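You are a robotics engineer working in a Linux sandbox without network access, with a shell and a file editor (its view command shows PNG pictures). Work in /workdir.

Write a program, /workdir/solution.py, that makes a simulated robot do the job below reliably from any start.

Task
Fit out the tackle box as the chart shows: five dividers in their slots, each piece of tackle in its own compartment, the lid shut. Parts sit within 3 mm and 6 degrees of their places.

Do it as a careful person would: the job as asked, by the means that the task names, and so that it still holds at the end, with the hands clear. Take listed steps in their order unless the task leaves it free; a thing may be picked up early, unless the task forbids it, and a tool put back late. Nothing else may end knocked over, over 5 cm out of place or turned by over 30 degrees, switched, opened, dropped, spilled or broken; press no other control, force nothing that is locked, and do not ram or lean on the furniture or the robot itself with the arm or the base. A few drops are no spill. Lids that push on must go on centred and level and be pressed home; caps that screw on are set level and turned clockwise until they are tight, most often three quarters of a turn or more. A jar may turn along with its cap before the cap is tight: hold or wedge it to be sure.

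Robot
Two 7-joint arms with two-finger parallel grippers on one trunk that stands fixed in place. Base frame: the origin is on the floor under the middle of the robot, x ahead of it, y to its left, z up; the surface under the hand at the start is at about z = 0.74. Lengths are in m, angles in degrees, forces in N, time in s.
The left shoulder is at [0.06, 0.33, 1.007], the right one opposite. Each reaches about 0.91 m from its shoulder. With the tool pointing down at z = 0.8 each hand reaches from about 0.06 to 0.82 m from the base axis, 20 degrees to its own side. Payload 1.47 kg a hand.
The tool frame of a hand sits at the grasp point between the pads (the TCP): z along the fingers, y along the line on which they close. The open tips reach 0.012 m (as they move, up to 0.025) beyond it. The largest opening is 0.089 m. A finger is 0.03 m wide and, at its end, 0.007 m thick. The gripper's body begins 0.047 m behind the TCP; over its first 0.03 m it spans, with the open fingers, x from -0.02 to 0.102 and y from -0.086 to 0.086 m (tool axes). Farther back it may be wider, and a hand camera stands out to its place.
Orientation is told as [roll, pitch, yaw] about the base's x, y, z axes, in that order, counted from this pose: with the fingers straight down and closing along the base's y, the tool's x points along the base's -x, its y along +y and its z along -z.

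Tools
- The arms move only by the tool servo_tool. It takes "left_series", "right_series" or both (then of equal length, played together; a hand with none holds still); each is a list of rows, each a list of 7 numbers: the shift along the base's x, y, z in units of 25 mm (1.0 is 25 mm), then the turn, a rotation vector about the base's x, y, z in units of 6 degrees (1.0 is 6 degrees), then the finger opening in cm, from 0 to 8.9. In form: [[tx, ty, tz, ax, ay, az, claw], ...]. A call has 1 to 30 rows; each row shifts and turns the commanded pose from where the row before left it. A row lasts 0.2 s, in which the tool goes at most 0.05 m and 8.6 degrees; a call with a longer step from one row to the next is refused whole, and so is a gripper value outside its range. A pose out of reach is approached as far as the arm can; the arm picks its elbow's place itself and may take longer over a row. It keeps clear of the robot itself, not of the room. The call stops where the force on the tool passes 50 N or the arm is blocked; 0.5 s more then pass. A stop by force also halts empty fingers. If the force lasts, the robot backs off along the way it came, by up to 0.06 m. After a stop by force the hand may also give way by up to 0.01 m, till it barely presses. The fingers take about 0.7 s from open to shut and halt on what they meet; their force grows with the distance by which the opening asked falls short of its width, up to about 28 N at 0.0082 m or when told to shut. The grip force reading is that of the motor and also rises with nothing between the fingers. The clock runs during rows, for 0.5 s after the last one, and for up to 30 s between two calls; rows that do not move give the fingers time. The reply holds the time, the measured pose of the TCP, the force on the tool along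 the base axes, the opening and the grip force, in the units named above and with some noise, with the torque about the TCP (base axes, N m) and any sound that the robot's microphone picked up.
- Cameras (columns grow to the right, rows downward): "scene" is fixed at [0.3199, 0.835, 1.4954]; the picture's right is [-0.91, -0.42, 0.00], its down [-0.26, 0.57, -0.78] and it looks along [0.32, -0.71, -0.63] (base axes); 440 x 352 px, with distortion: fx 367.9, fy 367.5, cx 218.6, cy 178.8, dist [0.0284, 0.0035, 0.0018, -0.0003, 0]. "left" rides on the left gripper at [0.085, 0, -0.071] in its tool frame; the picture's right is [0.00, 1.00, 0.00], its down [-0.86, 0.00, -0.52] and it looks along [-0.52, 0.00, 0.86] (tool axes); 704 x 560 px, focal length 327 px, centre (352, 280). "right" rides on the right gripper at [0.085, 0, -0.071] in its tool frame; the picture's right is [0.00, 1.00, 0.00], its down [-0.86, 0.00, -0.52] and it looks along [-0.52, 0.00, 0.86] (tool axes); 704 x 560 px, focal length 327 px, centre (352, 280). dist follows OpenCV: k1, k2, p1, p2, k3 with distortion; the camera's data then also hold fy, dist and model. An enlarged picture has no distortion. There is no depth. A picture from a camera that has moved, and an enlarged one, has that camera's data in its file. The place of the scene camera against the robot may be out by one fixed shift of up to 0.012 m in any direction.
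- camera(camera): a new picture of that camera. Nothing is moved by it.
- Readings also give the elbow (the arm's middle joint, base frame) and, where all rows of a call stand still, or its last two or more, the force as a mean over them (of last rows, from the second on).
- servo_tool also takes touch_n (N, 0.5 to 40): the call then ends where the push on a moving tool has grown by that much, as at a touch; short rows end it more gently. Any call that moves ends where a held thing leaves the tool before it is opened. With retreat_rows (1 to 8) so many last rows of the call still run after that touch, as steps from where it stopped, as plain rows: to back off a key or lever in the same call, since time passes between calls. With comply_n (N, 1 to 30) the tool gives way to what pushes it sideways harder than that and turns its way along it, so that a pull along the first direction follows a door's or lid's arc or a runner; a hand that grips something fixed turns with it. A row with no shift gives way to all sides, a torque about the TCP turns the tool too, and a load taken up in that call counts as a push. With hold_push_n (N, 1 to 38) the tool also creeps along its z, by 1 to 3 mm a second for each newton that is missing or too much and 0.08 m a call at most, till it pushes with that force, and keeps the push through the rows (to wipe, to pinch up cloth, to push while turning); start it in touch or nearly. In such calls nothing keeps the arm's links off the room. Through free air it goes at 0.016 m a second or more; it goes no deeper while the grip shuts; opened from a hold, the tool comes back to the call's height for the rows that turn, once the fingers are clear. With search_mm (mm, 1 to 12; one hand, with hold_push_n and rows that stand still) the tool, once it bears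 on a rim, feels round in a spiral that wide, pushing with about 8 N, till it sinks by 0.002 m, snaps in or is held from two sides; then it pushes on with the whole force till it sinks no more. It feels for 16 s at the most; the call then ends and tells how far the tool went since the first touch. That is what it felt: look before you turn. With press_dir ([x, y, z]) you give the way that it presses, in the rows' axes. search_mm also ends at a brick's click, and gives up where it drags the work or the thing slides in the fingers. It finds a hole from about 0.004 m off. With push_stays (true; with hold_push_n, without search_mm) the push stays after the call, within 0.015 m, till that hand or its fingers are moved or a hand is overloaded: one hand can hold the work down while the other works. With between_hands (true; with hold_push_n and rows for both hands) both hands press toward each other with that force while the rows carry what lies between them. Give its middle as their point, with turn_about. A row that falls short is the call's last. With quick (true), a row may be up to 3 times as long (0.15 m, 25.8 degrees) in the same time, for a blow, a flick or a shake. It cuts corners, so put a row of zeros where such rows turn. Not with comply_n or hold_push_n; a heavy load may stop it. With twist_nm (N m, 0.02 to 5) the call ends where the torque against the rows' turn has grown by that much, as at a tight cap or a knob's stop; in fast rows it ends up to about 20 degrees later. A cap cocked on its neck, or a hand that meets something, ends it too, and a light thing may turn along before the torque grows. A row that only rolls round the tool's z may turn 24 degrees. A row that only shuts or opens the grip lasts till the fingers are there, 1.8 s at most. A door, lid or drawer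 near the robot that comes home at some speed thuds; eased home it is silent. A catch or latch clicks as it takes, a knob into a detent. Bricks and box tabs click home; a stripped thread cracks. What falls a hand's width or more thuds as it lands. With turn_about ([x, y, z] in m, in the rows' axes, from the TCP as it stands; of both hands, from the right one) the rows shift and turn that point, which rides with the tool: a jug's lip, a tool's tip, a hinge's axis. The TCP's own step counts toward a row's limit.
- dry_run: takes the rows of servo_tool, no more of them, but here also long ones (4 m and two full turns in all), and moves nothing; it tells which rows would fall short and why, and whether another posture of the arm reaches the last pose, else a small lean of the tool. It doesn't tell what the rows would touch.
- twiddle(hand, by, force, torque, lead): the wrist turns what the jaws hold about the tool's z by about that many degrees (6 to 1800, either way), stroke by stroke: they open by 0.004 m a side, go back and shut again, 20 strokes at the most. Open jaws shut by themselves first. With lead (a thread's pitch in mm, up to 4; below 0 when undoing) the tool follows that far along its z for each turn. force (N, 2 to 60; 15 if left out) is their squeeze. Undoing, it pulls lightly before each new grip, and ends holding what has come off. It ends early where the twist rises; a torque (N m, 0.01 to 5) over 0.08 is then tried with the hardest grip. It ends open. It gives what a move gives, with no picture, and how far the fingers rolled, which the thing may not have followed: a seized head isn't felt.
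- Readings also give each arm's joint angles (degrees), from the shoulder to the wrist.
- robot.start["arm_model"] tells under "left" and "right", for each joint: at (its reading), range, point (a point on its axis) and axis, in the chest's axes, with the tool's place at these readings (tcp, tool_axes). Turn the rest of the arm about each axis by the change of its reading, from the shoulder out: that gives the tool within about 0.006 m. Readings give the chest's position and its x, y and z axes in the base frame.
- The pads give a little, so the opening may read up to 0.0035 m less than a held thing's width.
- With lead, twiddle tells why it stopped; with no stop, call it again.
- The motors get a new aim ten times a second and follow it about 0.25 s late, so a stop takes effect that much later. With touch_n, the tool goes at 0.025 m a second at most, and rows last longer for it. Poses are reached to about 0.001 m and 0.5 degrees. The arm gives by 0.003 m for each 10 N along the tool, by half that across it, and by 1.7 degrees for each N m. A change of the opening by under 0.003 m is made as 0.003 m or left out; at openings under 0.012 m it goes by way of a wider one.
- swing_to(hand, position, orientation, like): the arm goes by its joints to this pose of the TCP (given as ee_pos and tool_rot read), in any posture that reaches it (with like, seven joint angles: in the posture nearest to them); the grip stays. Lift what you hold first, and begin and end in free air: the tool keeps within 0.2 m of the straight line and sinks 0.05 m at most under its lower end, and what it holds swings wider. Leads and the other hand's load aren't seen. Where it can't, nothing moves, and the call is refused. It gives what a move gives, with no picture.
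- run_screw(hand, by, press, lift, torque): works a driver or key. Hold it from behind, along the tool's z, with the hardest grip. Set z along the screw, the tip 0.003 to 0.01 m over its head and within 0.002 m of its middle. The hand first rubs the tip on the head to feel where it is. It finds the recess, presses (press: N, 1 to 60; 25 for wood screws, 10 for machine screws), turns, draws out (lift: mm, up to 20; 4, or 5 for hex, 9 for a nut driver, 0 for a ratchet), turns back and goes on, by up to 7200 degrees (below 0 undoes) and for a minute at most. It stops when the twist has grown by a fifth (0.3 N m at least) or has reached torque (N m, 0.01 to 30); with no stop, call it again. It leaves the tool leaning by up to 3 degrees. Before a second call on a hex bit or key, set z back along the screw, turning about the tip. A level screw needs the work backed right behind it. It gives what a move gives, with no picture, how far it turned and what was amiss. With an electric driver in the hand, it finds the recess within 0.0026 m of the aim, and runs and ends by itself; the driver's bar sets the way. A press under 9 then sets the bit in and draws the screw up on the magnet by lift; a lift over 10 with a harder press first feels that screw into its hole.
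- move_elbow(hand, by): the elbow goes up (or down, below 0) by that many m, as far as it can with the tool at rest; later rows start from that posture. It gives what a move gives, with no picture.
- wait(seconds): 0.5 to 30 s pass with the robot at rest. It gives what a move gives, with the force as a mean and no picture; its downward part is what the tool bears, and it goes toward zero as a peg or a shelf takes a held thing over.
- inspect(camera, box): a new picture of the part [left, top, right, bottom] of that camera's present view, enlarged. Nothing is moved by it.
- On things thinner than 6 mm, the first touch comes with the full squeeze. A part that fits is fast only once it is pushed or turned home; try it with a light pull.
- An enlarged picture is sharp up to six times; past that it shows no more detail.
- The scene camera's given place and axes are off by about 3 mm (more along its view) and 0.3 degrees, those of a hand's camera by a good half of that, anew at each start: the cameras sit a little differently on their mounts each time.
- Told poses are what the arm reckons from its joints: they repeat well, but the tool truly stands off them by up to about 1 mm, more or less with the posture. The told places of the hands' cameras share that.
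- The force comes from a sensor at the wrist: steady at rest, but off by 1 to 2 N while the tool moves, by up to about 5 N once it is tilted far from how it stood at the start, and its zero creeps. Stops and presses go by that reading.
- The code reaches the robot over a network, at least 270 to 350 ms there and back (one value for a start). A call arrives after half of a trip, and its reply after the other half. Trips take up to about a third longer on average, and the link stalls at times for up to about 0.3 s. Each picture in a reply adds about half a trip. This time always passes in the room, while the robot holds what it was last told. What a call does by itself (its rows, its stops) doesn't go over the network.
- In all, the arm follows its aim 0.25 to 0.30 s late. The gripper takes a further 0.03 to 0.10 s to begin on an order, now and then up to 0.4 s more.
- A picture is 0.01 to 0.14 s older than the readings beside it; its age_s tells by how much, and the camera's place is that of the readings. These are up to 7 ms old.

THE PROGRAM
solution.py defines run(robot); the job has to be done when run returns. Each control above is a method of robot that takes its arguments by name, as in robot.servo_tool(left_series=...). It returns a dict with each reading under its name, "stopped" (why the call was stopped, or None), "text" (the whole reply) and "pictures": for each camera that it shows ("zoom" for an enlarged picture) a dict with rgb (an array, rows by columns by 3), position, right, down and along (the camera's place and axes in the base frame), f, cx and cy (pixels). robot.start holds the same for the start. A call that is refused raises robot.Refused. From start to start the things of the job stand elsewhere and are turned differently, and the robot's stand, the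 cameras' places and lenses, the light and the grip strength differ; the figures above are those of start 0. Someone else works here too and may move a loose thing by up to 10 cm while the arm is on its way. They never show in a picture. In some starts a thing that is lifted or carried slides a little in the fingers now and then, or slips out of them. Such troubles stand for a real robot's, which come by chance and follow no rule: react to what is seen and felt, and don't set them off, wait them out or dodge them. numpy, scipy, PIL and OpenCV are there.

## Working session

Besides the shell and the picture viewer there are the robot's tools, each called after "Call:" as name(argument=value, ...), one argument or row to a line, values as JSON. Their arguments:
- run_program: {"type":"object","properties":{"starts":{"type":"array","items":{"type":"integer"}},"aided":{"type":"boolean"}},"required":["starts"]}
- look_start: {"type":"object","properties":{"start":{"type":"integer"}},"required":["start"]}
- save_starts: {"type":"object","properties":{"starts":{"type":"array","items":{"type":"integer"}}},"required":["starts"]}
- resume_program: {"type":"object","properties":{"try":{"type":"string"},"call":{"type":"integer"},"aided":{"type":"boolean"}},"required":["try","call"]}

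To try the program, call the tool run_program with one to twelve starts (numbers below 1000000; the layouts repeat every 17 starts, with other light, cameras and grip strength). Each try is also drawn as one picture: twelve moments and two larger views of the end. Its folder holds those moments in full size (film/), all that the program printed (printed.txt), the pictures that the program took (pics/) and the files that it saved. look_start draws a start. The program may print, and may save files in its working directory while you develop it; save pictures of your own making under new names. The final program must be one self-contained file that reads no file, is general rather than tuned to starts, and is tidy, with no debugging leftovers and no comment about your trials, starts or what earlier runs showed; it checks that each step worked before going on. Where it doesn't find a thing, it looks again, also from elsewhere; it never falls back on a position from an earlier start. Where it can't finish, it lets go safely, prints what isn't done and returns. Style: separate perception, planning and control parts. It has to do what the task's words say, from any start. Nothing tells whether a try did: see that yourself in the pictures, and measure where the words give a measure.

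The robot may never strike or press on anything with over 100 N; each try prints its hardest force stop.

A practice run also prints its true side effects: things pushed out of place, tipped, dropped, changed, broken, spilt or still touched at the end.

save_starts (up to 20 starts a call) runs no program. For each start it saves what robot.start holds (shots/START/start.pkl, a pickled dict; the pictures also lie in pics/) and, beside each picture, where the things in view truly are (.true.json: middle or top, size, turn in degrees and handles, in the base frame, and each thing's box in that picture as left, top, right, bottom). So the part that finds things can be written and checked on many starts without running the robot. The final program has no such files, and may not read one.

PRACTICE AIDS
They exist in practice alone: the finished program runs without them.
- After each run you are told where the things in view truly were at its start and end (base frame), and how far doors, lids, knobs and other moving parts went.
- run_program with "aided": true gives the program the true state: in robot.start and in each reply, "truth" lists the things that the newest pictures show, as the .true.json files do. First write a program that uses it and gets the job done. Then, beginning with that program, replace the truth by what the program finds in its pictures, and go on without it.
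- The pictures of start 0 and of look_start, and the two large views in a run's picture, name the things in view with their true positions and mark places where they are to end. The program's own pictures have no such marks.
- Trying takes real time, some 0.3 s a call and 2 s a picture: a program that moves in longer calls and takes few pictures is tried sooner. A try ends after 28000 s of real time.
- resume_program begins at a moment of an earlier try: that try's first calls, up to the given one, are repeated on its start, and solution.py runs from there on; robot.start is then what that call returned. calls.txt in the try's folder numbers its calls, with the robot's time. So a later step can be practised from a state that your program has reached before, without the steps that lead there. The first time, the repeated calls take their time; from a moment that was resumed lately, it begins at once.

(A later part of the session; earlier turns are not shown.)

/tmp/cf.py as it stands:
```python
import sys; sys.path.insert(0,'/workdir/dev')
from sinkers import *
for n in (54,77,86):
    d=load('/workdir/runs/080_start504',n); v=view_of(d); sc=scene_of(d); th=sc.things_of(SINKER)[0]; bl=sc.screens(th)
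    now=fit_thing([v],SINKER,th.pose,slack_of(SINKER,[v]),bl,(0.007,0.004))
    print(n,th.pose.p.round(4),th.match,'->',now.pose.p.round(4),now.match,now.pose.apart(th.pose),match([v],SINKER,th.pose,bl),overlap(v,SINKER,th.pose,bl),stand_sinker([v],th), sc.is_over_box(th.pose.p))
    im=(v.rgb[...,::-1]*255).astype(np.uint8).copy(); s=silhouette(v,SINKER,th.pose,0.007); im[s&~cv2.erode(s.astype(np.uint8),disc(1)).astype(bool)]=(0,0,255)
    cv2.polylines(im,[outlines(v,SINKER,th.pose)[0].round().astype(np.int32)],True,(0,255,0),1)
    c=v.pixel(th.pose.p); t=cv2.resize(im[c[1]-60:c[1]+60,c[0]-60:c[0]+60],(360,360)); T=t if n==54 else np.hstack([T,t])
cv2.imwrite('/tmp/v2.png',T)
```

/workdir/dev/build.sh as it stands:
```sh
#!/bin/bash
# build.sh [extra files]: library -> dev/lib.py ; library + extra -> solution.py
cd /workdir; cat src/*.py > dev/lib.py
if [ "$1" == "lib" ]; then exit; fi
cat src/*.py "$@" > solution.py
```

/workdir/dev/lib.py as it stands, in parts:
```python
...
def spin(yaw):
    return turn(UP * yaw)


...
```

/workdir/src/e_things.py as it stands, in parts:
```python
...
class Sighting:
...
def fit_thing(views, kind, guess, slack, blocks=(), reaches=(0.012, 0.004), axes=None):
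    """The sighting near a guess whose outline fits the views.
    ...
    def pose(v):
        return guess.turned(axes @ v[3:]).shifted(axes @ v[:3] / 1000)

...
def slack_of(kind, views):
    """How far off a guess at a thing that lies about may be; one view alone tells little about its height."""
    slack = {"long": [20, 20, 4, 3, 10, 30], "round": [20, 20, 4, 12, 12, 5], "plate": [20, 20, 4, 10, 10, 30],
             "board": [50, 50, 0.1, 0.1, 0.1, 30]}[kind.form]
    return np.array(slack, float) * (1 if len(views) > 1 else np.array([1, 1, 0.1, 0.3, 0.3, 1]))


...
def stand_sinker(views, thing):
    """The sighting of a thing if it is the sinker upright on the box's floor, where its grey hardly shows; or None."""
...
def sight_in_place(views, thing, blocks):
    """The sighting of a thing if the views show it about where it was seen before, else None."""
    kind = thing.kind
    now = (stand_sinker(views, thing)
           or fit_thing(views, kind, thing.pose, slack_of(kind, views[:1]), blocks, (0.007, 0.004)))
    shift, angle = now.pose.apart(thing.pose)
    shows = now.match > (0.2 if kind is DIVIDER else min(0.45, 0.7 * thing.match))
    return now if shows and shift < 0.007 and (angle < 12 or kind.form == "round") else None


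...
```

```bash
cd /workdir && python3 - <<'EOF'
p='src/e_things.py'
s=open(p).read()
old='''    now = (stand_sinker(views, thing)
           or fit_thing(views, kind, thing.pose, slack_of(kind, views[:1]), blocks, (0.007, 0.004)))
'''
new='''    now = (stand_sinker(views, thing)
           or fit_thing(views, kind, thing.pose, slack_of(kind, views[:1]), blocks, (0.007, 0.004), axes))
'''
assert old in s
s=s.replace(old,new)
old='''    """The sighting of a thing if the views show it about where it was seen before, else None."""
    kind = thing.kind
'''
new='''    """The sighting of a thing if the views show it about where it was seen before, else None."""
    kind, axes = thing.kind, spin(thing.pose.yaw) if thing.kind.form == "round" else None
'''
assert old in s
s=s.replace(old,new)
open(p,'w').write(s)
EOF
dev/build.sh lib; sed -i 's/(0.007,0.004))$/(0.007,0.004),spin(th.pose.yaw))/' /tmp/cf.py; python3 /tmp/cf.py; grep -n "sight_in_place" src/*.py; cat src/n_scout.py
```

```text
54 [ 0.5687 -0.1258  0.7504] 0.8476989206888724 -> [ 0.569  -0.1241  0.7505] 0.7813883477952894 (0.0017299105366575466, 1.7688447094643094) 0.7286658653846154 [0.91547278 0.97277937 1.25501433] None False
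77 [ 0.5705 -0.1302  0.7502] 0.8402421760543656 -> [ 0.57   -0.132   0.7503] 0.8205097379177688 (0.0018417340130848824, 0.49518396406978193) 0.7478827758484129 [0.56635071 0.58175355 0.6978673 ] None False
86 [ 0.5704 -0.1311  0.7503] 0.8486366816796561 -> [ 0.5705 -0.1293  0.7503] 0.8232351603670116 (0.0017922290922184783, 0.4933419222016833) 0.7471924451250638 [0.92490119 0.9256917  1.15889328] None False
src/e_things.py:383:def sight_in_place(views, thing, blocks):
src/n_scout.py:146:                   and not sight_in_place(views, thing, scene.screens(thing))]
src/n_scout.py:277:            shows = sight_in_place([view], thing, scene.screens(thing))
src/p_handle.py:148:        if not sight_in_place([hand.look()], thing, self.scene.screens(thing)):

class Scout:
    """Moves the cameras about and keeps the scene up to date with what they show."""

    def __init__(self, mover):
        self.mover, self.rig, self.scene = mover, mover.rig, mover.scene
        self.offset = Pose()

    def views_from(self, hand, poses):
        """A view from each of the poses that the hand gets to."""
        for pose in poses:
            try:
                self.mover.travel(hand, hand.reach.within(pose), WIDE_OPEN)
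            except Setback:
                continue
            yield hand.look()

    def close_views(self, hand, where, apart_from=None):
        """Views from near by of the point that where() gives, each from another side if the room allows."""
        scene, taken = self.scene, []
        while True:
            point, obstacles = where(), scene.obstacles(apart_from)
            options = [(view[0] + abs(wrap(yaw - hand.wound_yaw)) / 60 + 3 * (yaw in taken), yaw, view[1])
                       for yaw in range(0, 360, 45) for view in [close_view(hand.reach, point, yaw, obstacles)] if view]
            options.sort(key=lambda option: option[0])
            options = [option for option in options if taken and abs(wrap(option[1] - taken[-1])) > 80] or options
            taken.append(options[self.mover.travel_to_any(hand, [option[2] for option in options], WIDE_OPEN)][1])
            yield self.check_box(hand)[0] if scene.is_over_box(point, 0.06) else hand.look()

    def hands_for(self, point):
        """The hands, the one that is better placed for a point first."""
        return sorted(self.rig.hands, key=lambda hand: np.linalg.norm(point - hand.reach.shoulder)
                      + 0.4 * min(np.linalg.norm(point - hand.pose.p), 0.4))

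    # ---- Box and chart

    def balance_colours(self):
        for hand in self.rig.hands:
            self.mover.park(hand)
            hand.white = white_point(hand.picture())

    def find_box(self):
        for hand in self.rig.hands:
            self.mover.park(hand.other)
            places = ((0.45, 0.06), (0.35, 0.0), (0.55, 0.1), (0.45, 0.3))
            for view in self.views_from(hand, (tool_pose([x, y * hand.sign, 1.05]) for x, y in places)):
                box = find_box(view)
                if box is not None:
                    self.scene.move_box(box)
                    return
        raise Setback("the box wasn't found")

    def calibrate(self, hand):
        """Learns how the hand's camera sits on its mount, from views of the box at several turns of the wrist."""
        self.mover.park(hand.other)
        for height in (0.17, 0.2, 0.15):
            over = self.scene.box.apply([-0.04, 0.04 * hand.sign, height])
            poses = [tool_pose(over, yaw * hand.sign, pitch) for yaw, pitch in ((0, 0), (60, 10), (130, 0))]
            views = list(self.views_from(hand, poses))
            boxes = [follow_box(view, self.scene.box) for view in views]
            if len(views) == len(poses) and all(box is not None and box.apart(boxes[0])[0] < 0.015 for box in boxes):
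                error, box = calibrate_mount(views, boxes)
                if rims_agree(views, box):
                    hand.mount_error = error
                    self.scene.move_box(box)
                    return
            self.scene.move_box(next((box for box in boxes[::-1] if box is not None), self.scene.box))
        raise Setback(f"the {hand.side} camera couldn't be set against the box")

    def chart_views(self, hand, side):
        """Views toward the back of the table on one side; where a drawing shows, one aimed right at it follows."""
        self.mover.park(hand.other)
        x, y = self.scene.box.p[:2]
        poses = (tool_pose([max(x - back, 0.38), y + aside * side, 1.02], yaw * side, pitch)
                 for back, aside, yaw, pitch in ((0.1, 0.29, 5, -49), (0.15, 0.36, -8, -42), (0.05, 0.24, 18, -54),
                                                 (0.1, 0.29, 40, -45), (0.15, 0.1, -10, -45)))
        for view in self.views_from(hand, poses):
            yield view
            aims = [view.camera.p + view.rays(corners.mean(0)) for corners in drawing_corners(view)]
            yield from self.views_from(hand, (camera_pose(view.camera.p, aim, 16.0) for aim in aims[:1]))

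    def read_chart(self):
        charts = (read_chart(view) for across, hand in product((1, -1), self.rig.hands)
                  for view in self.chart_views(hand, across * hand.sign))
        self.scene.chart = next(filter(None, charts), None)
        if self.scene.chart is None:
            raise Setback("the chart couldn't be read")

    def check_box(self, hand):
        """Takes the box's pose from a view of this hand, as it stands; gives the view and that pose, if it shows."""
        view = hand.look()
        box = follow_box(view, self.scene.box)
        if box is not None:
            self.scene.move_box(box)
        return view, box

    def watch(self, hand, point=None, zoom=1.0):
        """Views of the box, or of a point over it, from a hand and from its partner, in terms of the first one's arm.

        The arms reckon their places slightly differently; the box, which both cameras see, ties them together.
        """
        far_view, far_box = self.check_box(hand.other)
        view, box = self.check_box(hand)
        if box is None and far_box is None:
            raise Setback("the box is out of sight")
        if box is not None and far_box is not None and box.apart(far_box)[0] < 0.008:
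            offset = box @ far_box.inverse()
            self.offset = offset if hand is self.rig.left else offset.inverse()
        offset = self.offset if hand is self.rig.left else self.offset.inverse()
        if box is None:
            self.scene.move_box(offset @ far_box)
        if point is not None:
            far_view = hand.other.look(point, zoom)
        far_view.camera = offset @ far_view.camera
        return [far_view, view]

    def views_of_box(self, place):
        """Two close views of a place, given in the box's frame, taken while the box stood still."""
        scene = self.scene
        for hand in self.hands_for(scene.box.apply(place)):
            views, box = [], scene.box
            try:
                for view in islice(self.close_views(hand, lambda: scene.box.apply(place)), 4):
                    views, box = [*(views if scene.box.apart(box)[0] < 0.005 else []), view], scene.box
                    if len(views) == 2:
                        return views
            except Setback:
                continue
        raise Setback("the box couldn't be looked into")

    def check_slot(self, slot, views=None):
        """Notes whether a divider sits in a slot, from the views if they show it, else from close ones."""
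        scene = self.scene
        scene.seated.discard(slot)
        if (views and is_seated(views, divider_seat(scene.box, *slot), scene.screens())
                or is_seated(self.views_of_box([lane_x(slot[0]), slot_y(slot[1]), 0.0]),
                             divider_seat(scene.box, *slot), scene.screens())):
            scene.seated.add(slot)
            scene.things = [thing for thing in scene.things if not scene.is_seated(thing)]

    def review_box(self):
        """Goes over all that should be in the box, and looks closer at whatever isn't plainly there."""
        scene = self.scene
        views, box = self.views_of_box([0, 0, 0.02]), scene.box
        doubted = [thing for thing in scene.things if scene.is_over_box(thing.pose.p)
                   and not sight_in_place(views, thing, scene.screens(thing))]
        for slot in scene.chart.slots:
            self.check_slot(slot, views if scene.box.apart(box)[0] < 0.004 else None)
        for thing in doubted:
            if thing in scene.things:
                self.inspect(thing)

    def look_at_lid(self):
        for hand in self.rig.hands:
            self.mover.post(hand, (60, 72, 50, 85, 90, 75))
        views = [self.check_box(hand)[0] for hand in self.rig.hands]
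        angle = lid_angle(views, self.scene.box)
        if angle is None:
            raise Setback("the lid's tab isn't in sight")
        self.scene.lid, self.rig.clicked = angle, False

    # ---- Loose things

    def survey(self, hand, kinds, wide=False):
        """Looks over the hand's side of the table for things of these kinds, and for the boards."""
        scene, turn_out = self.scene, 25 * hand.sign
        places = [(0.36, 0.14, 0), (0.36, 0.40, 0), (0.6, 0.40, 0), (0.58, 0.2, 0), (0.62, 0.28, -15)]
        if wide:
            places = [(0.3, 0.02, 0), (0.5, 0.0, 0), (0.6, 0.12, -20), (0.45, 0.28, 0), (0.66, 0.42, -15),
                      (0.45, 0.55, 0), (0.28, 0.3, 10)]
            turn_out = 60 * hand.sign
        views = list(self.views_from(hand, (tool_pose([x, y * hand.sign, 1.0], turn_out * (1 - abs(pitch) / 20), pitch)
                                            for x, y, pitch in places)))
        if not views:
            raise Setback(f"the {hand.side} hand couldn't look over the table")
        scene.board = find_board(views, BOARD, scene.board, scene.screens())
        scene.move_rack(find_board(views, RACK, scene.rack, scene.screens()))
        scene.bare[hand.side] = bare_table(views)
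        for kind in kinds:
            self.note_things(views, kind)

    def note_things(self, views, kind):
        """Brings the loose things of a kind up to date with the views."""
        scene = self.scene
        found = [replace(thing, views=()) for thing in search_thing(views, kind, scene.screens())]
        if kind is DIVIDER and scene.rack:
            racked = [sight_racked(views, scene.rack, place, scene.screens()) for place in rack_places(scene.rack)]
            found = [replace(thing, views=thing.views[-1:]) for thing in racked] + found
        found = [thing for thing in found if thing.match > 0.55 and not scene.is_seated(thing)
                 and not any(is_part_of(thing, other) for other in scene.things)]
        known = [thing for thing in scene.things_of(kind) if not is_gone(views, thing, scene.screens())]
        count = DIVIDER_COUNT - len(scene.seated) if kind is DIVIDER else 1
        scene.things = [thing for thing in scene.things if thing.kind is not kind] + distinct(found + known)[:count]

    def find(self, kind):
        """A close sighting of the next thing of a kind, looked for over ever more of the table and in the box."""
        scene = self.scene
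        hands = self.rig.hands if kind is DIVIDER else self.rig.hands[::-1]
        if scene.stale:
            self.survey(hands[0], [kind] if kind is DIVIDER else [one for one in TACKLE if not scene.is_packed(one)])
            scene.stale = False
        searches = [partial(self.survey, hand, [kind], wide) for wide in (False, True) for hand in hands]
        searches.insert(1, lambda: self.note_things(self.views_of_box([0, 0, 0.02]), kind))
        while searches or scene.things_of(kind):
            thing = min(scene.things_of(kind), key=lambda one: (one.match > 0, one.pose.apart(scene.box)[0]),
                        default=None)
            if thing is None:
                searches.pop(0)()
            elif thing.views or self.inspect(thing):
                return thing
        raise Lost(f"the {kind.name} wasn't found")

    def inspect(self, thing):
        """Sights a thing closely from two sides, and tells whether it did; else forgets the thing."""
        for hand in self.hands_for(thing.pose.p):
            try:
                if self.sight_closely(hand, thing):
                    return True
                break
            except Setback:
                continue
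        self.scene.things.remove(thing)
        return False

    def sight_closely(self, hand, thing):
        scene, views, box = self.scene, [], self.scene.box
        for view in islice(self.close_views(hand, lambda: thing.pose.p, thing), 4):
            views, box = [*(views[-1:] if scene.box.apart(box)[0] < 0.005 else []), view], scene.box
            seen = sight_again(views, thing, scene.things, scene.screens(thing))
            if seen is None and len(views) > 1:
                views = views[-1:]
                seen = sight_again(views, thing, scene.things, scene.screens(thing))
            if seen is None:
                continue
            if scene.is_over_box(seen.pose.p) and seen.kind not in (DIVIDER, SINKER):
                view.enlarged = hand.look(seen.pose.p, min(0.135 / (seen.kind.half.max() + 0.015), 4.0))
            shift = seen.pose.apart(thing.pose)[0]
            scene.stale |= thing.match > 0 and shift > 0.025
            if len(views) > 1 and shift < 0.04:
                thing.adopt(self.come_to_rest(views, seen, scene.screens(thing)))
                return True
            thing.pose = seen.pose
        return False

    def follow_boards(self, views):
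        scene = self.scene
        scene.board = follow_board(views, BOARD, scene.board, scene.screens())
        scene.move_rack(follow_board(views, RACK, scene.rack, scene.screens()))

    def come_to_rest(self, views, seen, screens):
        """A sighting, refined by what the thing stands in or lies on."""
        scene = self.scene
        self.follow_boards(views)
        for place in rack_places(scene.rack) if seen.kind is DIVIDER and scene.rack else ():
            if place.apart(seen.pose)[0] < 0.018:
                racked = sight_racked(views, scene.rack, place, scene.screens())
                if racked.match > seen.match - 0.12:
                    return racked
        standing = scene.is_over_box(seen.pose.p) and (stand_tub(views, seen, screens) if seen.kind is TUB
                                                       else stand_sinker(views, seen))
        if standing:
            return standing
        if seen.kind is SINKER:
            seen = orient_sinker(views, seen, screens)
        lying = (seen.kind is SPOOL and settle_spool(views, seen, scene.spool_rests(seen.pose.p), screens)
                 or settle(views, seen, scene.levels(seen), screens))
        return sharpened(views, lying, screens) if scene.is_on_box_floor(lying) else lying

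    def confirm(self, hand, thing):
        """Refines a sighting by a view from where the hand stands; tells whether the thing is still just there."""
        scene, expected = self.scene, thing.pose
        view = self.check_box(hand)[0] if scene.is_over_box(expected.p) else hand.look()
        if scene.is_racked(thing):
            self.follow_boards([view])
            shows = sight_racked([view], scene.rack, thing.pose, scene.screens()).match > 0.45
        else:
            shows = sight_in_place([view], thing, scene.screens(thing))
            if shows:
                boxed, screens = scene.is_on_box_floor(thing), scene.screens(thing)
                unmoved = shows.pose.apart(expected)[0] < (0.005 if boxed else 0.0035)
                views = [*(earlier for earlier in thing.views[-2:] if unmoved and earlier.side == hand.side), view]
                lying = fit_lying(views, thing.kind, thing.pose, screens)
                thing.adopt(sharpened(views, lying, screens) if boxed else lying)
        if not shows:
            thing.views = ()
        return bool(shows) and thing.pose.apart(expected)[0] < 0.012

    def in_hand(self, hand):
        """Measures the box, and how the load sits between the fingers; tells whether the load showed clearly."""
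        load, tool = hand.load, hand.pose
        views = self.watch(hand, (tool @ load.pose).p, 3.0 if load.kind is DIVIDER else 2.0)
        seen = sight_held(views, load.kind, tool @ load.pose, tool.R, self.scene.screens())
        held = tool.inverse() @ seen.pose
        hand.load = Load(load.kind, held, hand.gap) if load.kind is DIVIDER else load.slid(held, hand.gap)
        return seen.match > 0.5
```

```bash
cd /workdir && dev/build.sh dev/hooks.py dev/x51.py && python3 -c "import ast;ast.parse(open('solution.py').read())" && cat dev/x51.py
```

```text
_pk0=Handler.pick
def _pk1(self,hand,thing,grasp):
    g=grasp.load.pose.inverse(); tip=g.apply([0,0,tip_reach(grasp.load.width)])
    _log('PICK',thing.kind.name,'tip in thing',_v(tip*1000),'closing',g.R[:,1].round(2),'along',g.R[:,2].round(2),'w %.1f'%(1000*grasp.load.width),'inbox',self.scene.is_over_box(thing.pose.p),'z %.0f'%(1000*thing.pose.p[2]))
    return _pk0(self,hand,thing,grasp)
Handler.pick=_pk1
_ho=Hand.holds
def _ho1(self,w):
    r=_ho(self,w)
    if not r: _log('  not held: gap',self.gap,'want %.4f'%w)
    return r
Hand.holds=_ho1
```

Call:
run_program(
  starts=[511,512,513,514,515,516,517,518,519,522],
  aided=true,
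)

```text
start 511: the program ran to its end; ended at 1137 s after 601 calls; force stops 0; side effects: none; picture: runs/081_start511/film.png
truly, at the start (base frame, m): tackle box middle [0.592, -0.021, 0.758], turned -90.0 degrees; yellow divider middle [0.565, 0.3, 0.767], turned -90.0 degrees; yellow divider middle [0.565, 0.26, 0.767], turned -90.0 degrees; yellow divider middle [0.565, 0.22, 0.767], turned -90.0 degrees; yellow divider middle [0.565, 0.18, 0.767], turned -90.0 degrees; yellow divider middle [0.565, 0.14, 0.767], turned -90.0 degrees; green minnow lure middle [0.432, -0.373, 0.748], turned -76.0 degrees; pink pencil lure middle [0.54, -0.285, 0.76], turned -90.0 degrees; orange crank lure middle [0.53, -0.404, 0.76], turned -90.0 degrees; red popper lure middle [0.522, -0.494, 0.748], turned 38.0 degrees; bell sinker middle [0.583, -0.405, 0.763], turned -90.0 degrees; purple bead tub middle [0.405, -0.122, 0.751], turned -123.0 degrees; white float middle [0.703, -0.292, 0.749], turned -170.0 degrees; blue leader spool middle [0.68, -0.417, 0.758], turned 121.0 degrees; divider board middle [0.565, 0.22, 0.75], turned -90.0 degrees; tackle board middle [0.565, -0.335, 0.75], turned -90.0 degrees
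truly, at the end (base frame, m): tackle box middle [0.587, -0.022, 0.758], turned -89.0 degrees; yellow divider middle [0.532, 0.052, 0.759], turned -89.0 degrees; yellow divider middle [0.587, 0.016, 0.759], turned -89.0 degrees; yellow divider middle [0.641, -0.021, 0.759], turned 91.0 degrees; yellow divider middle [0.534, -0.061, 0.759], turned -89.0 degrees; yellow divider middle [0.588, -0.097, 0.759], turned -89.0 degrees; green minnow lure middle [0.64, 0.034, 0.752], turned -88.0 degrees; pink pencil lure middle [0.642, -0.079, 0.752], turned -89.0 degrees; orange crank lure middle [0.586, 0.055, 0.752], turned -89.0 degrees; red popper lure middle [0.588, -0.04, 0.752], turned -89.0 degrees; bell sinker middle [0.588, -0.118, 0.755], turned 99.0 degrees; purple bead tub middle [0.533, 0.072, 0.755], turned -169.0 degrees; white float middle [0.532, -0.005, 0.752], turned -90.0 degrees; blue leader spool middle [0.535, -0.098, 0.752], turned 111.0 degrees; tackle board middle [0.565, -0.335, 0.75], turned -90.0 degrees; divider board middle [0.565, 0.22, 0.75], turned -90.0 degrees
truly, parts that move: tackle box lid turns from 0 (shut) to 125 (open) degrees: 125 at the start, -0 to 125 on the way, -0 at the end
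[196] drag pencil True 1 643,-82,836 y90 l0 5s
[213] drag pencil True 1 642,-81,836 y-90 l0 5s
[230] drag pencil True 1 643,-82,836 y-0 l0 5s
[248] drag pencil True 1 639,-78,836 y-45 l0 6s
[328] drag popper True 1 589,-24,837 y-90 l0 5s
[405] drag bead tub True 1 532,72,844 y0 l0 6s
[492] set down minnow 450,-30,748
[540] drag minnow True 1 642,48,836 y1 l0 6s
[558] drag minnow True 1 637,50,836 y-44 l0 7s
END min -0,-2,1 y1 t0 | pen -0,-1,1 y0 t0 | cra 0,1,1 y0 t0 | pop 1,1,1 y0 t0 | sin -1,-1,0 t0 | bea 2,0,1 t0 | flo -1,-1,0 y-1 t19 | lea 1,1,1 t0 lid []
[601] The tackle box is fitted out and shut.
calls 601 t 1137.1 real 726

start 512: the program ran to its end; ended at 1458 s after 799 calls; force stops 0; side effects: none; picture: runs/081_start512/film.png
truly, at the start (base frame, m): tackle box middle [0.518, 0.013, 0.758], turned -85.0 degrees; yellow divider middle [0.523, 0.347, 0.767], turned -101.0 degrees; yellow divider middle [0.515, 0.308, 0.767], turned -101.0 degrees; yellow divider middle [0.508, 0.269, 0.767], turned -101.0 degrees; yellow divider middle [0.5, 0.23, 0.767], turned -101.0 degrees; yellow divider middle [0.492, 0.19, 0.767], turned -101.0 degrees; green minnow lure middle [0.434, -0.44, 0.748], turned 11.0 degrees; pink pencil lure middle [0.49, -0.235, 0.76], turned -90.0 degrees; orange crank lure middle [0.48, -0.354, 0.76], turned -90.0 degrees; red popper lure middle [0.379, -0.087, 0.748], turned -86.0 degrees; bell sinker middle [0.533, -0.355, 0.763], turned -90.0 degrees; purple bead tub middle [0.43, -0.183, 0.763], turned -149.0 degrees; white float middle [0.671, -0.182, 0.748], turned 26.0 degrees; blue leader spool middle [0.598, -0.442, 0.748], turned -54.0 degrees; tackle board middle [0.515, -0.285, 0.75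], turned -90.0 degrees; tackle box lid middle [0.652, 0.025, 0.847], turned to 125.0 degrees (shut 0.0, open 125.0)
truly, at the end (base frame, m): tackle box middle [0.503, 0.009, 0.758], turned -87.0 degrees; yellow divider middle [0.446, 0.082, 0.759], turned -88.0 degrees; yellow divider middle [0.501, 0.047, 0.759], turned -88.0 degrees; yellow divider middle [0.557, 0.011, 0.759], turned 93.0 degrees; yellow divider middle [0.451, -0.031, 0.759], turned -87.0 degrees; yellow divider middle [0.506, -0.066, 0.759], turned 93.0 degrees; green minnow lure middle [0.555, 0.067, 0.752], turned -89.0 degrees; pink pencil lure middle [0.56, -0.046, 0.752], turned -88.0 degrees; orange crank lure middle [0.5, 0.084, 0.752], turned -89.0 degrees; red popper lure middle [0.504, -0.009, 0.752], turned -85.0 degrees; bell sinker middle [0.509, -0.084, 0.755], turned -178.0 degrees; purple bead tub middle [0.445, 0.101, 0.755], turned 180.0 degrees; white float middle [0.449, 0.026, 0.752], turned -88.0 degrees; blue leader spool middle [0.453, -0.069, 0.752], turned 83.0 degrees; tackle board middle [0.515, -0.285, 0.75], turned -90.0 degrees; divider board middle [0.507, 0.263, 0.75], turned -100.0 degrees
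truly, parts that move: tackle box lid turns from 0 (shut) to 125 (open) degrees: 125 at the start, -0 to 125 on the way, -0 at the end
[76] Setback: the divider couldn't be lined up with its place.
[85] Setback: the left hand didn't arrive: None.
[104] Setback: the divider has moved.
[113] Setback: the divider has moved.
[127] drag divider True 6 366,1,868 y45 l0 5s
[148] set down divider 380,10,755
[264] Setback: the divider slipped out.
[368] drag pencil True 1 562,-50,836 y-88 l0 5s
[385] drag pencil True 1 561,-50,838 y93 l0 5s
[435] drag crank True 1 502,94,839 y-87 l0 4s
[451] drag crank True 1 503,92,838 y92 l0 6s
[540] drag sinker True 1 509,-88,844 y-0 l15 6s
[554] drag sinker True 1 510,-86,844 y-0 l0 5s
[569] drag sinker True 1 508,-86,844 y180 l0 6s
[583] drag sinker True 1 509,-86,844 y-135 l0 6s
[597] drag sinker True 1 509,-84,844 y135 l0 6s
[642] drag bead tub True 1 447,101,843 y0 l0 7s
END min 1,-2,1 y-2 t0 | pen 0,-1,1 y-1 t0 | cra 1,-1,1 y-2 t0 | pop 0,1,1 y2 t0 | sin 1,2,0 t0 | bea 1,-0,1 t0 | flo 1,1,0 y-1 t19 | lea -0,1,1 t0 lid []
[799] The tackle box is fitted out and shut.
calls 799 t 1458.1 real 853

start 513: the program ran to its end; ended at 1336 s after 712 calls; force stops 0; side effects: none; picture: runs/081_start513/film.png
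truly, at the start (base frame, m): tackle box middle [0.54, 0.051, 0.758], turned -77.0 degrees; yellow divider middle [0.514, 0.399, 0.767], turned -85.0 degrees; yellow divider middle [0.518, 0.359, 0.767], turned -85.0 degrees; yellow divider middle [0.521, 0.319, 0.767], turned -85.0 degrees; yellow divider middle [0.524, 0.279, 0.767], turned -85.0 degrees; yellow divider middle [0.528, 0.239, 0.767], turned -85.0 degrees; green minnow lure middle [0.646, -0.149, 0.748], turned -78.0 degrees; pink pencil lure middle [0.49, -0.185, 0.76], turned -90.0 degrees; orange crank lure middle [0.48, -0.304, 0.76], turned -90.0 degrees; red popper lure middle [0.414, -0.217, 0.76], turned -168.0 degrees; bell sinker middle [0.533, -0.305, 0.763], turned -90.0 degrees; purple bead tub middle [0.655, -0.228, 0.751], turned 74.0 degrees; white float middle [0.372, -0.096, 0.748], turned 59.0 degrees; blue leader spool middle [0.633, -0.306, 0.757], turned 167.0 degrees; tackle box lid middle [0.671, 0.08, 0.847], turned to 125.0 degrees (shut 0.0, open 125.0); divider board middle [0.521, 0.319, 0.75], turned -85.0 degrees
truly, at the end (base frame, m): tackle box middle [0.534, 0.05, 0.758], turned -78.0 degrees; yellow divider middle [0.466, 0.113, 0.759], turned -78.0 degrees; yellow divider middle [0.526, 0.087, 0.759], turned -78.0 degrees; yellow divider middle [0.586, 0.061, 0.759], turned 102.0 degrees; yellow divider middle [0.488, 0.002, 0.759], turned -78.0 degrees; yellow divider middle [0.549, -0.024, 0.759], turned -78.0 degrees; green minnow lure middle [0.575, 0.117, 0.752], turned -78.0 degrees; pink pencil lure middle [0.599, 0.005, 0.752], turned -78.0 degrees; orange crank lure middle [0.518, 0.123, 0.752], turned -77.0 degrees; red popper lure middle [0.538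, 0.033, 0.752], turned -79.0 degrees; bell sinker middle [0.553, -0.043, 0.755], turned -159.0 degrees; purple bead tub middle [0.461, 0.131, 0.755], turned 56.0 degrees; white float middle [0.477, 0.059, 0.752], turned -78.0 degrees; blue leader spool middle [0.497, -0.035, 0.752], turned -126.0 degrees; divider board middle [0.521, 0.319, 0.75], turned -85.0 degrees; tackle board middle [0.515, -0.235, 0.75], turned -90.0 degrees
truly, parts that move: tackle box lid turns from 0 (shut) to 125 (open) degrees: 125 at the start, -0 to 125 on the way, -0 at the end
[138] Setback: the divider slipped out.
[158] set down divider 400,30,742
[173] Setback: the divider slipped out.
[191] set down divider 400,30,757
[269] drag minnow True 1 572,130,837 y12 l0 6s
[320] drag pencil True 1 599,3,838 y-79 l0 5s
[337] drag pencil True 1 598,2,838 y11 l0 5s
[387] drag crank True 1 515,128,837 y-78 l0 7s
[403] drag crank True 1 516,127,837 y102 l0 5s
[419] drag crank True 1 516,128,838 y147 l0 5s
[533] drag bead tub True 1 459,133,843 y0 l0 5s
[549] drag bead tub True 1 459,132,844 y-180 l0 5s
[651] Setback: the leader spool slipped out.
END min 0,-0,1 y0 t0 | pen 0,-0,1 y0 t0 | cra -0,-1,1 y1 t0 | pop 0,1,1 y-1 t0 | sin -1,-0,0 t0 | bea -1,-1,1 t0 | flo 0,2,0 y0 t19 | lea 0,1,1 t180 lid []
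[712] The tackle box is fitted out and shut.
calls 712 t 1336.2 real 811

start 514: the program ran to its end; ended at 1159 s after 561 calls; force stops 0; side effects: none; picture: runs/081_start514/film.png
truly, at the start (base frame, m): tackle box middle [0.533, 0.057, 0.758], turned -84.0 degrees; yellow divider middle [0.515, 0.396, 0.767], turned -103.0 degrees; yellow divider middle [0.506, 0.357, 0.767], turned -103.0 degrees; yellow divider middle [0.497, 0.318, 0.767], turned -103.0 degrees; yellow divider middle [0.488, 0.279, 0.767], turned -103.0 degrees; yellow divider middle [0.479, 0.24, 0.767], turned -103.0 degrees; green minnow lure middle [0.459, -0.401, 0.748], turned 147.0 degrees; pink pencil lure middle [0.49, -0.185, 0.76], turned -90.0 degrees; orange crank lure middle [0.48, -0.304, 0.76], turned -90.0 degrees; red popper lure middle [0.381, -0.097, 0.748], turned -162.0 degrees; bell sinker middle [0.533, -0.305, 0.763], turned -90.0 degrees; purple bead tub middle [0.585, -0.088, 0.753], turned -180.0 degrees; white float middle [0.589, -0.193, 0.76], turned -65.0 degrees; blue leader spool middle [0.663, -0.143, 0.748], turned -11.0 degrees; tackle box lid middle [0.667, 0.071, 0.847], turned to 125.0 degrees (shut 0.0, open 125.0); tackle board middle [0.515, -0.235, 0.75], turned -90.0 degrees
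truly, at the end (base frame, m): tackle box middle [0.531, 0.055, 0.758], turned -83.0 degrees; yellow divider middle [0.468, 0.124, 0.759], turned -83.0 degrees; yellow divider middle [0.527, 0.093, 0.759], turned -83.0 degrees; yellow divider middle [0.585, 0.062, 0.759], turned 97.0 degrees; yellow divider middle [0.482, 0.011, 0.759], turned -83.0 degrees; yellow divider middle [0.54, -0.02, 0.759], turned -84.0 degrees; green minnow lure middle [0.578, 0.118, 0.752], turned -83.0 degrees; pink pencil lure middle [0.592, 0.005, 0.752], turned -83.0 degrees; orange crank lure middle [0.521, 0.131, 0.752], turned -80.0 degrees; red popper lure middle [0.534, 0.038, 0.752], turned -83.0 degrees; bell sinker middle [0.542, -0.039, 0.755], turned -176.0 degrees; purple bead tub middle [0.465, 0.143, 0.755], turned 106.0 degrees; white float middle [0.476, 0.068, 0.752], turned -84.0 degrees; blue leader spool middle [0.486, -0.026, 0.752], turned 146.0 degrees; divider board middle [0.497, 0.319, 0.75], turned -103.0 degrees; tackle board middle [0.515, -0.235, 0.75], turned -90.0 degrees
truly, parts that move: tackle box lid turns from 0 (shut) to 125 (open) degrees: 125 at the start, -0 to 125 on the way, -0 at the end
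[229] drag pencil True 1 592,1,837 y97 l1 6s
[315] drag popper True 1 532,53,838 y-83 l0 5s
[331] drag popper True 1 532,53,838 y96 l0 5s
[490] set down bead tub 399,39,755
END min 0,-0,1 y0 t0 | pen 0,0,1 y0 t0 | cra -1,1,1 y3 t0 | pop 1,2,1 y0 t0 | sin -1,0,0 t0 | bea -1,0,1 t0 | flo 1,1,0 y-1 t19 | lea -1,1,1 t0 lid []
[561] The tackle box is fitted out and shut.
calls 561 t 1158.4 real 743

start 515: the program ran to its end; ended at 1147 s after 563 calls; force stops 0; side effects: none; picture: runs/081_start515/film.png
truly, at the start (base frame, m): tackle box middle [0.492, 0.032, 0.758], turned -88.0 degrees; yellow divider middle [0.441, 0.376, 0.767], turned -65.0 degrees; yellow divider middle [0.457, 0.339, 0.767], turned -65.0 degrees; yellow divider middle [0.474, 0.303, 0.767], turned -65.0 degrees; yellow divider middle [0.49, 0.267, 0.767], turned -65.0 degrees; yellow divider middle [0.507, 0.23, 0.767], turned -65.0 degrees; green minnow lure middle [0.367, -0.247, 0.76], turned 93.0 degrees; pink pencil lure middle [0.44, -0.185, 0.76], turned -90.0 degrees; orange crank lure middle [0.43, -0.304, 0.76], turned -90.0 degrees; red popper lure middle [0.345, -0.351, 0.758], turned -6.0 degrees; bell sinker middle [0.483, -0.305, 0.763], turned -90.0 degrees; purple bead tub middle [0.516, -0.396, 0.751], turned 0.0 degrees; white float middle [0.554, -0.316, 0.76], turned 60.0 degrees; blue leader spool middle [0.353, -0.074, 0.748], turned -169.0 degrees; tackle box lid middle [0.627, 0.037, 0.847], turned to 125.0 degrees (shut 0.0, open 125.0); tackle board middle [0.465, -0.235, 0.75], turned -90.0 degrees
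truly, at the end (base frame, m): tackle box middle [0.486, 0.031, 0.758], turned -89.0 degrees; yellow divider middle [0.43, 0.105, 0.759], turned -89.0 degrees; yellow divider middle [0.485, 0.069, 0.759], turned -89.0 degrees; yellow divider middle [0.54, 0.032, 0.759], turned 91.0 degrees; yellow divider middle [0.433, -0.008, 0.759], turned -89.0 degrees; yellow divider middle [0.488, -0.044, 0.759], turned -89.0 degrees; green minnow lure middle [0.538, 0.089, 0.752], turned -88.0 degrees; pink pencil lure middle [0.542, -0.024, 0.752], turned -88.0 degrees; orange crank lure middle [0.484, 0.107, 0.752], turned -92.0 degrees; red popper lure middle [0.487, 0.013, 0.752], turned -90.0 degrees; bell sinker middle [0.489, -0.063, 0.755], turned 118.0 degrees; purple bead tub middle [0.43, 0.124, 0.755], turned -44.0 degrees; white float middle [0.43, 0.049, 0.751], turned -89.0 degrees; blue leader spool middle [0.433, -0.046, 0.752], turned 43.0 degrees; divider board middle [0.474, 0.303, 0.75], turned -65.0 degrees; tackle board middle [0.465, -0.235, 0.75], turned -90.0 degrees
truly, parts that move: tackle box lid turns from 0 (shut) to 125 (open) degrees: 125 at the start, -0 to 125 on the way, -0 at the end
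[162] Setback: the fingers were blocked at the minnow.
[214] drag minnow True 1 544,102,838 y92 l0 5s
[318] Setback: the popper slipped out.
[365] drag sinker True 1 489,-63,844 y0 l0 5s
[422] Setback: the float slipped out.
[496] set down popper 350,20,748
END min -1,-0,1 y1 t0 | pen 1,1,1 y1 t0 | cra -1,-0,1 y-3 t0 | pop 1,1,1 y-1 t0 | sin 1,1,0 t0 | bea -0,-1,1 t0 | flo -2,0,-1 y0 t90 | lea -0,0,1 t0 lid []
[563] The tackle box is fitted out and shut.
calls 563 t 1146.4 real 708

start 516: the program ran to its end; ended at 1213 s after 632 calls; force stops 0; side effects: none; picture: runs/081_start516/film.png
truly, at the start (base frame, m): tackle box middle [0.619, -0.033, 0.758], turned -103.0 degrees; yellow divider middle [0.615, 0.3, 0.767], turned -90.0 degrees; yellow divider middle [0.615, 0.26, 0.767], turned -90.0 degrees; yellow divider middle [0.615, 0.22, 0.767], turned -90.0 degrees; yellow divider middle [0.615, 0.18, 0.767], turned -90.0 degrees; yellow divider middle [0.615, 0.14, 0.767], turned -90.0 degrees; green minnow lure middle [0.466, -0.295, 0.748], turned 48.0 degrees; pink pencil lure middle [0.59, -0.285, 0.76], turned -90.0 degrees; orange crank lure middle [0.58, -0.404, 0.76], turned -90.0 degrees; red popper lure middle [0.787, -0.246, 0.748], turned 145.0 degrees; bell sinker middle [0.633, -0.405, 0.763], turned -90.0 degrees; purple bead tub middle [0.524, -0.481, 0.753], turned 10.0 degrees; white float middle [0.72, -0.282, 0.76], turned 90.0 degrees; blue leader spool middle [0.58, -0.484, 0.748], turned -54.0 degrees; tackle board middle [0.615, -0.335, 0.75], turned -90.0 degrees; divider board middle [0.615, 0.22, 0.75], turned -90.0 degrees
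truly, at the end (base frame, m): tackle box middle [0.613, -0.032, 0.758], turned -103.0 degrees; yellow divider middle [0.578, 0.053, 0.759], turned -103.0 degrees; yellow divider middle [0.622, 0.004, 0.759], turned -103.0 degrees; yellow divider middle [0.666, -0.045, 0.759], turned 77.0 degrees; yellow divider middle [0.552, -0.057, 0.759], turned -103.0 degrees; yellow divider middle [0.596, -0.106, 0.759], turned -103.0 degrees; green minnow lure middle [0.678, 0.011, 0.752], turned -105.0 degrees; pink pencil lure middle [0.654, -0.101, 0.752], turned -103.0 degrees; orange crank lure middle [0.63, 0.042, 0.752], turned -104.0 degrees; red popper lure middle [0.609, -0.05, 0.752], turned -104.0 degrees; purple bead tub middle [0.582, 0.073, 0.755], turned -6.0 degrees; white float middle [0.565, -0.001, 0.752], turned -103.0 degrees; blue leader spool middle [0.542, -0.093, 0.752], turned -128.0 degrees; tackle board middle [0.615, -0.335, 0.75], turned -90.0 degrees; divider board middle [0.615, 0.219, 0.75], turned -90.0 degrees
truly, parts that move: tackle box lid turns from 0 (shut) to 125 (open) degrees: 125 at the start, -0 to 125 on the way, -0 at the end
[195] drag pencil True 1 653,-104,837 y77 l0 4s
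[213] drag pencil True 1 653,-104,837 y-14 l0 4s
[264] drag crank True 1 632,45,838 y-104 l0 5s
[321] drag sinker True 1 592,-125,844 y-180 l0 4s
[335] drag sinker True 1 592,-124,844 y-0 l0 5s
[445] set down minnow 479,-10,748
[495] set down popper 481,-10,748
[544] set down bead tub 480,-10,755
[587] drag bead tub True 1 582,72,842 y0 l0 7s
END min -0,-1,1 y-2 t0 | pen 1,-1,1 y0 t0 | cra -0,-0,1 y-1 t0 | pop 0,0,1 y-1 t0 | bea 0,0,1 t0 | flo 0,1,0 y0 t19 | lea -1,1,1 t0 lid [-0.0]
[632] The tackle box is fitted out and shut.
calls 632 t 1212.7 real 736

start 517: the program ran to its end; ended at 1142 s after 610 calls; force stops 0; side effects: none; picture: runs/081_start517/film.png
truly, at the start (base frame, m): tackle box middle [0.539, -0.085, 0.758], turned -88.0 degrees; yellow divider middle [0.56, 0.242, 0.767], turned -107.0 degrees; yellow divider middle [0.548, 0.203, 0.767], turned -107.0 degrees; yellow divider middle [0.536, 0.165, 0.767], turned -107.0 degrees; yellow divider middle [0.525, 0.127, 0.767], turned -107.0 degrees; yellow divider middle [0.513, 0.089, 0.767], turned -107.0 degrees; green minnow lure middle [0.408, -0.071, 0.748], turned 75.0 degrees; pink pencil lure middle [0.49, -0.335, 0.76], turned -90.0 degrees; orange crank lure middle [0.48, -0.454, 0.76], turned -90.0 degrees; red popper lure middle [0.697, -0.265, 0.748], turned 74.0 degrees; bell sinker middle [0.533, -0.455, 0.763], turned -90.0 degrees; purple bead tub middle [0.362, -0.337, 0.751], turned -42.0 degrees; white float middle [0.409, -0.254, 0.748], turned 4.0 degrees; blue leader spool middle [0.644, -0.415, 0.754], turned 34.0 degrees; tackle board middle [0.515, -0.385, 0.75], turned -90.0 degrees; divider board middle [0.536, 0.165, 0.75], turned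 -107.0 degrees
truly, at the end (base frame, m): tackle box middle [0.532, -0.086, 0.758], turned -88.0 degrees; yellow divider middle [0.476, -0.013, 0.759], turned -88.0 degrees; yellow divider middle [0.531, -0.049, 0.759], turned -88.0 degrees; yellow divider middle [0.586, -0.085, 0.759], turned 92.0 degrees; yellow divider middle [0.48, -0.126, 0.759], turned 92.0 degrees; yellow divider middle [0.535, -0.162, 0.759], turned 92.0 degrees; green minnow lure middle [0.585, -0.029, 0.752], turned -90.0 degrees; pink pencil lure middle [0.589, -0.141, 0.752], turned -88.0 degrees; orange crank lure middle [0.531, -0.011, 0.752], turned -91.0 degrees; red popper lure middle [0.532, -0.105, 0.752], turned -86.0 degrees; bell sinker middle [0.535, -0.181, 0.755], turned -88.0 degrees; purple bead tub middle [0.476, 0.006, 0.755], turned -171.0 degrees; white float middle [0.478, -0.069, 0.752], turned -88.0 degrees; blue leader spool middle [0.481, -0.163, 0.752], turned 34.0 degrees; tackle board middle [0.515, -0.385, 0.75], turned -90.0 degrees; divider board middle [0.533, 0.162, 0.75], turned -109.0 degrees
truly, parts that move: tackle box lid turns from 0 (shut) to 125 (open) degrees: 125 at the start, -0 to 125 on the way, -0 at the end
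[74] Setback: the divider slipped out.
[97] Setback: the divider has moved.
[116] Setback: the fingers missed the divider.
[131] Setback: the fingers missed the divider.
[141] Setback: the divider has moved.
[156] drag divider True 8 603,77,819 y-45 l0 6s
[175] set down divider 370,-30,741
[194] set down divider 370,-29,756
[363] drag pencil True 1 585,-141,837 y-43 l0 5s
[505] drag bead tub True 1 475,6,843 y-0 l0 5s
END min 1,-2,1 y-2 t0 | pen 1,0,1 y0 t0 | cra 2,-1,1 y-3 t0 | pop -1,-0,1 y2 t0 | sin -0,-0,0 t0 | bea 1,-1,1 t0 | flo 1,0,0 y0 t19 | lea 0,1,1 t0 lid []
[610] The tackle box is fitted out and shut.
calls 610 t 1141.7 real 709

start 518: the program ran to its end; ended at 932 s after 509 calls; force stops 0; side effects: none; picture: runs/081_start518/film.png
truly, at the start (base frame, m): tackle box middle [0.623, -0.016, 0.758], turned -89.0 degrees; yellow divider middle [0.603, 0.299, 0.767], turned -91.0 degrees; yellow divider middle [0.603, 0.259, 0.767], turned -91.0 degrees; yellow divider middle [0.603, 0.219, 0.767], turned -91.0 degrees; yellow divider middle [0.602, 0.179, 0.767], turned -91.0 degrees; yellow divider middle [0.602, 0.139, 0.767], turned -91.0 degrees; green minnow lure middle [0.513, -0.265, 0.76], turned -79.0 degrees; pink pencil lure middle [0.59, -0.285, 0.76], turned -90.0 degrees; orange crank lure middle [0.58, -0.404, 0.76], turned -90.0 degrees; red popper lure middle [0.479, -0.083, 0.748], turned 19.0 degrees; bell sinker middle [0.633, -0.405, 0.763], turned -90.0 degrees; purple bead tub middle [0.463, -0.46, 0.751], turned 123.0 degrees; white float middle [0.697, -0.477, 0.748], turned -146.0 degrees; blue leader spool middle [0.764, -0.367, 0.748], turned 70.0 degrees; divider board middle [0.603,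 0.219, 0.75], turned -91.0 degrees; tackle box lid middle [0.757, -0.014, 0.847], turned to 125.0 degrees (shut 0.0, open 125.0)
truly, at the end (base frame, m): tackle box middle [0.616, -0.016, 0.758], turned -90.0 degrees; yellow divider middle [0.561, 0.059, 0.759], turned -90.0 degrees; yellow divider middle [0.616, 0.021, 0.759], turned -89.0 degrees; yellow divider middle [0.67, -0.016, 0.759], turned 91.0 degrees; yellow divider middle [0.562, -0.054, 0.759], turned -90.0 degrees; yellow divider middle [0.616, -0.092, 0.759], turned -89.0 degrees; green minnow lure middle [0.669, 0.042, 0.752], turned -90.0 degrees; pink pencil lure middle [0.671, -0.072, 0.752], turned -89.0 degrees; orange crank lure middle [0.616, 0.061, 0.752], turned -90.0 degrees; red popper lure middle [0.616, -0.036, 0.752], turned -89.0 degrees; bell sinker middle [0.617, -0.112, 0.755], turned -116.0 degrees; purple bead tub middle [0.56, 0.078, 0.755], turned -9.0 degrees; white float middle [0.561, 0.003, 0.752], turned -88.0 degrees; blue leader spool middle [0.563, -0.092, 0.752], turned 114.0 degrees; tackle board middle [0.615, -0.335, 0.75], turned -90.0 degrees; divider board middle [0.603, 0.219, 0.75], turned -91.0 degrees
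truly, parts that move: tackle box lid turns from 0 (shut) to 125 (open) degrees: 125 at the start, -0 to 125 on the way, -0 at the end
[189] drag minnow True 1 672,54,837 y1 l15 5s
[238] drag pencil True 1 671,-77,836 y90 l0 5s
[255] drag pencil True 1 667,-74,836 y-44 l0 8s
END min -1,1,1 y0 t0 | pen 1,1,1 y1 t0 | cra 0,1,1 y0 t0 | pop 0,-1,1 y1 t0 | sin 1,-1,0 t0 | bea -2,-1,1 t0 | flo -1,0,0 y2 t19 | lea 1,0,1 t0 lid []
[509] The tackle box is fitted out and shut.
calls 509 t 931.9 real 663

start 519: the program ran to its end; ended at 976 s after 543 calls; force stops 0; side effects: none; picture: runs/081_start519/film.png
truly, at the start (base frame, m): tackle box middle [0.645, -0.085, 0.758], turned -101.0 degrees; yellow divider middle [0.615, 0.25, 0.767], turned -90.0 degrees; yellow divider middle [0.615, 0.21, 0.767], turned -90.0 degrees; yellow divider middle [0.615, 0.17, 0.767], turned -90.0 degrees; yellow divider middle [0.615, 0.13, 0.767], turned -90.0 degrees; yellow divider middle [0.615, 0.09, 0.767], turned -90.0 degrees; green minnow lure middle [0.458, -0.174, 0.748], turned -73.0 degrees; pink pencil lure middle [0.621, -0.336, 0.76], turned -97.0 degrees; orange crank lure middle [0.597, -0.453, 0.76], turned -97.0 degrees; red popper lure middle [0.733, -0.396, 0.76], turned 159.0 degrees; bell sinker middle [0.65, -0.46, 0.763], turned -97.0 degrees; purple bead tub middle [0.456, -0.518, 0.751], turned 144.0 degrees; white float middle [0.503, -0.426, 0.751], turned -175.0 degrees; blue leader spool middle [0.465, -0.267, 0.748], turned -164.0 degrees; divider board middle [0.615, 0.17, 0.75], turned -90.0 degrees; tackle board middle [0.64, -0.388, 0.75], turned -97.0 degrees
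truly, at the end (base frame, m): tackle box middle [0.638, -0.082, 0.758], turned -101.0 degrees; yellow divider middle [0.599, 0.002, 0.759], turned -101.0 degrees; yellow divider middle [0.645, -0.045, 0.759], turned -101.0 degrees; yellow divider middle [0.691, -0.093, 0.759], turned -101.0 degrees; yellow divider middle [0.578, -0.109, 0.759], turned -101.0 degrees; yellow divider middle [0.624, -0.156, 0.759], turned -101.0 degrees; green minnow lure middle [0.702, -0.035, 0.752], turned -100.0 degrees; pink pencil lure middle [0.682, -0.149, 0.752], turned -101.0 degrees; orange crank lure middle [0.653, -0.007, 0.752], turned -103.0 degrees; red popper lure middle [0.634, -0.1, 0.752], turned -102.0 degrees; bell sinker middle [0.62, -0.176, 0.755], turned 146.0 degrees; purple bead tub middle [0.604, 0.021, 0.755], turned 88.0 degrees; white float middle [0.588, -0.054, 0.752], turned -102.0 degrees; blue leader spool middle [0.57, -0.147, 0.752], turned -1.0 degrees; tackle board middle [0.64, -0.388, 0.75], turned -97.0 degrees
truly, parts that move: tackle box lid turns from 0 (shut) to 125 (open) degrees: 125 at the start, -0 to 125 on the way, -0 at the end
[198] drag minnow True 1 707,-24,836 y-11 l15 4s
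[216] drag minnow True 1 702,-16,838 y-57 l21 6s
[232] drag minnow True 1 707,-23,835 y-56 l15 5s
[280] drag pencil True 1 680,-151,835 y79 l0 4s
[297] drag pencil True 1 679,-151,835 y-11 l0 4s
[438] drag bead tub True 1 602,21,841 y-0 l0 5s
END min -0,1,1 y1 t0 | pen 2,-0,1 y0 t0 | cra 0,0,1 y-2 t0 | pop -0,0,1 y-1 t0 | sin 0,-1,0 t0 | bea 1,-0,1 t0 | flo -0,-1,0 y-1 t19 | lea -0,-1,1 t0 lid []
[543] The tackle box is fitted out and shut.
calls 543 t 975.6 real 678

start 522: the program ran to its end; ended at 1310 s after 664 calls; force stops 0; side effects: kit beads on the floor; picture: runs/081_start522/film.png
truly, at the start (base frame, m): tackle box middle [0.57, 0.017, 0.758], turned -93.0 degrees; yellow divider middle [0.566, 0.338, 0.767], turned -92.0 degrees; yellow divider middle [0.564, 0.298, 0.767], turned -92.0 degrees; yellow divider middle [0.563, 0.258, 0.767], turned -92.0 degrees; yellow divider middle [0.561, 0.218, 0.767], turned -92.0 degrees; yellow divider middle [0.56, 0.178, 0.767], turned -92.0 degrees; green minnow lure middle [0.723, -0.165, 0.748], turned -32.0 degrees; pink pencil lure middle [0.54, -0.235, 0.76], turned -90.0 degrees; orange crank lure middle [0.53, -0.354, 0.76], turned -90.0 degrees; red popper lure middle [0.709, -0.313, 0.748], turned 81.0 degrees; bell sinker middle [0.583, -0.355, 0.763], turned -90.0 degrees; purple bead tub middle [0.411, -0.241, 0.751], turned 105.0 degrees; white float middle [0.434, -0.383, 0.751], turned -175.0 degrees; blue leader spool middle [0.624, -0.426, 0.748], turned 40.0 degrees; tackle box lid middle [0.705, 0.01, 0.847], turned to 125.0 degrees (shut 0.0, open 125.0); divider board middle [0.563, 0.258, 0.75], turned -92.0 degrees
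truly, at the end (base frame, m): tackle box middle [0.564, 0.019, 0.758], turned -94.0 degrees; yellow divider middle [0.515, 0.097, 0.759], turned -94.0 degrees; yellow divider middle [0.567, 0.056, 0.759], turned -94.0 degrees; yellow divider middle [0.618, 0.015, 0.759], turned 86.0 degrees; yellow divider middle [0.508, -0.016, 0.759], turned -94.0 degrees; yellow divider middle [0.56, -0.057, 0.759], turned -94.0 degrees; green minnow lure middle [0.622, 0.073, 0.752], turned -95.0 degrees; pink pencil lure middle [0.615, -0.042, 0.752], turned -95.0 degrees; orange crank lure middle [0.57, 0.093, 0.752], turned -94.0 degrees; red popper lure middle [0.563, 0.001, 0.752], turned -94.0 degrees; bell sinker middle [0.558, -0.076, 0.755], turned -175.0 degrees; white float middle [0.512, 0.041, 0.752], turned -92.0 degrees; blue leader spool middle [0.505, -0.053, 0.752], turned -70.0 degrees; tackle board middle [0.565, -0.285, 0.75], turned -90.0 degrees; divider board middle [0.563, 0.256, 0.75], turned -92.0 degrees
truly, parts that move: tackle box lid turns from 0 (shut) to 125 (open) degrees: 125 at the start, 125 to 125 on the way, 125 at the end
[225] drag pencil True 1 615,-46,836 y-4 l0 4s
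[276] drag crank True 1 569,95,837 y87 l0 8s
[306] Setback: the popper slipped out.
[472] Setback: the bead tub slipped out.
[539] Setback: the bead tub wasn't found.
[599] Setback: the bead tub wasn't found.
[653] Setback: the bead tub wasn't found.
END min 0,1,1 y-1 t0 | pen 1,-0,1 y-1 t0 | cra 1,-2,1 y0 t0 | pop 0,1,1 y0 t0 | sin 1,-0,0 t0 | bea -116,353,-741 t86 | flo 1,-1,0 y2 t19 | lea 0,0,1 t0 lid [125.0]
[664] Not done: the bead tub; the lid.
calls 664 t 1310.0 real 871
```

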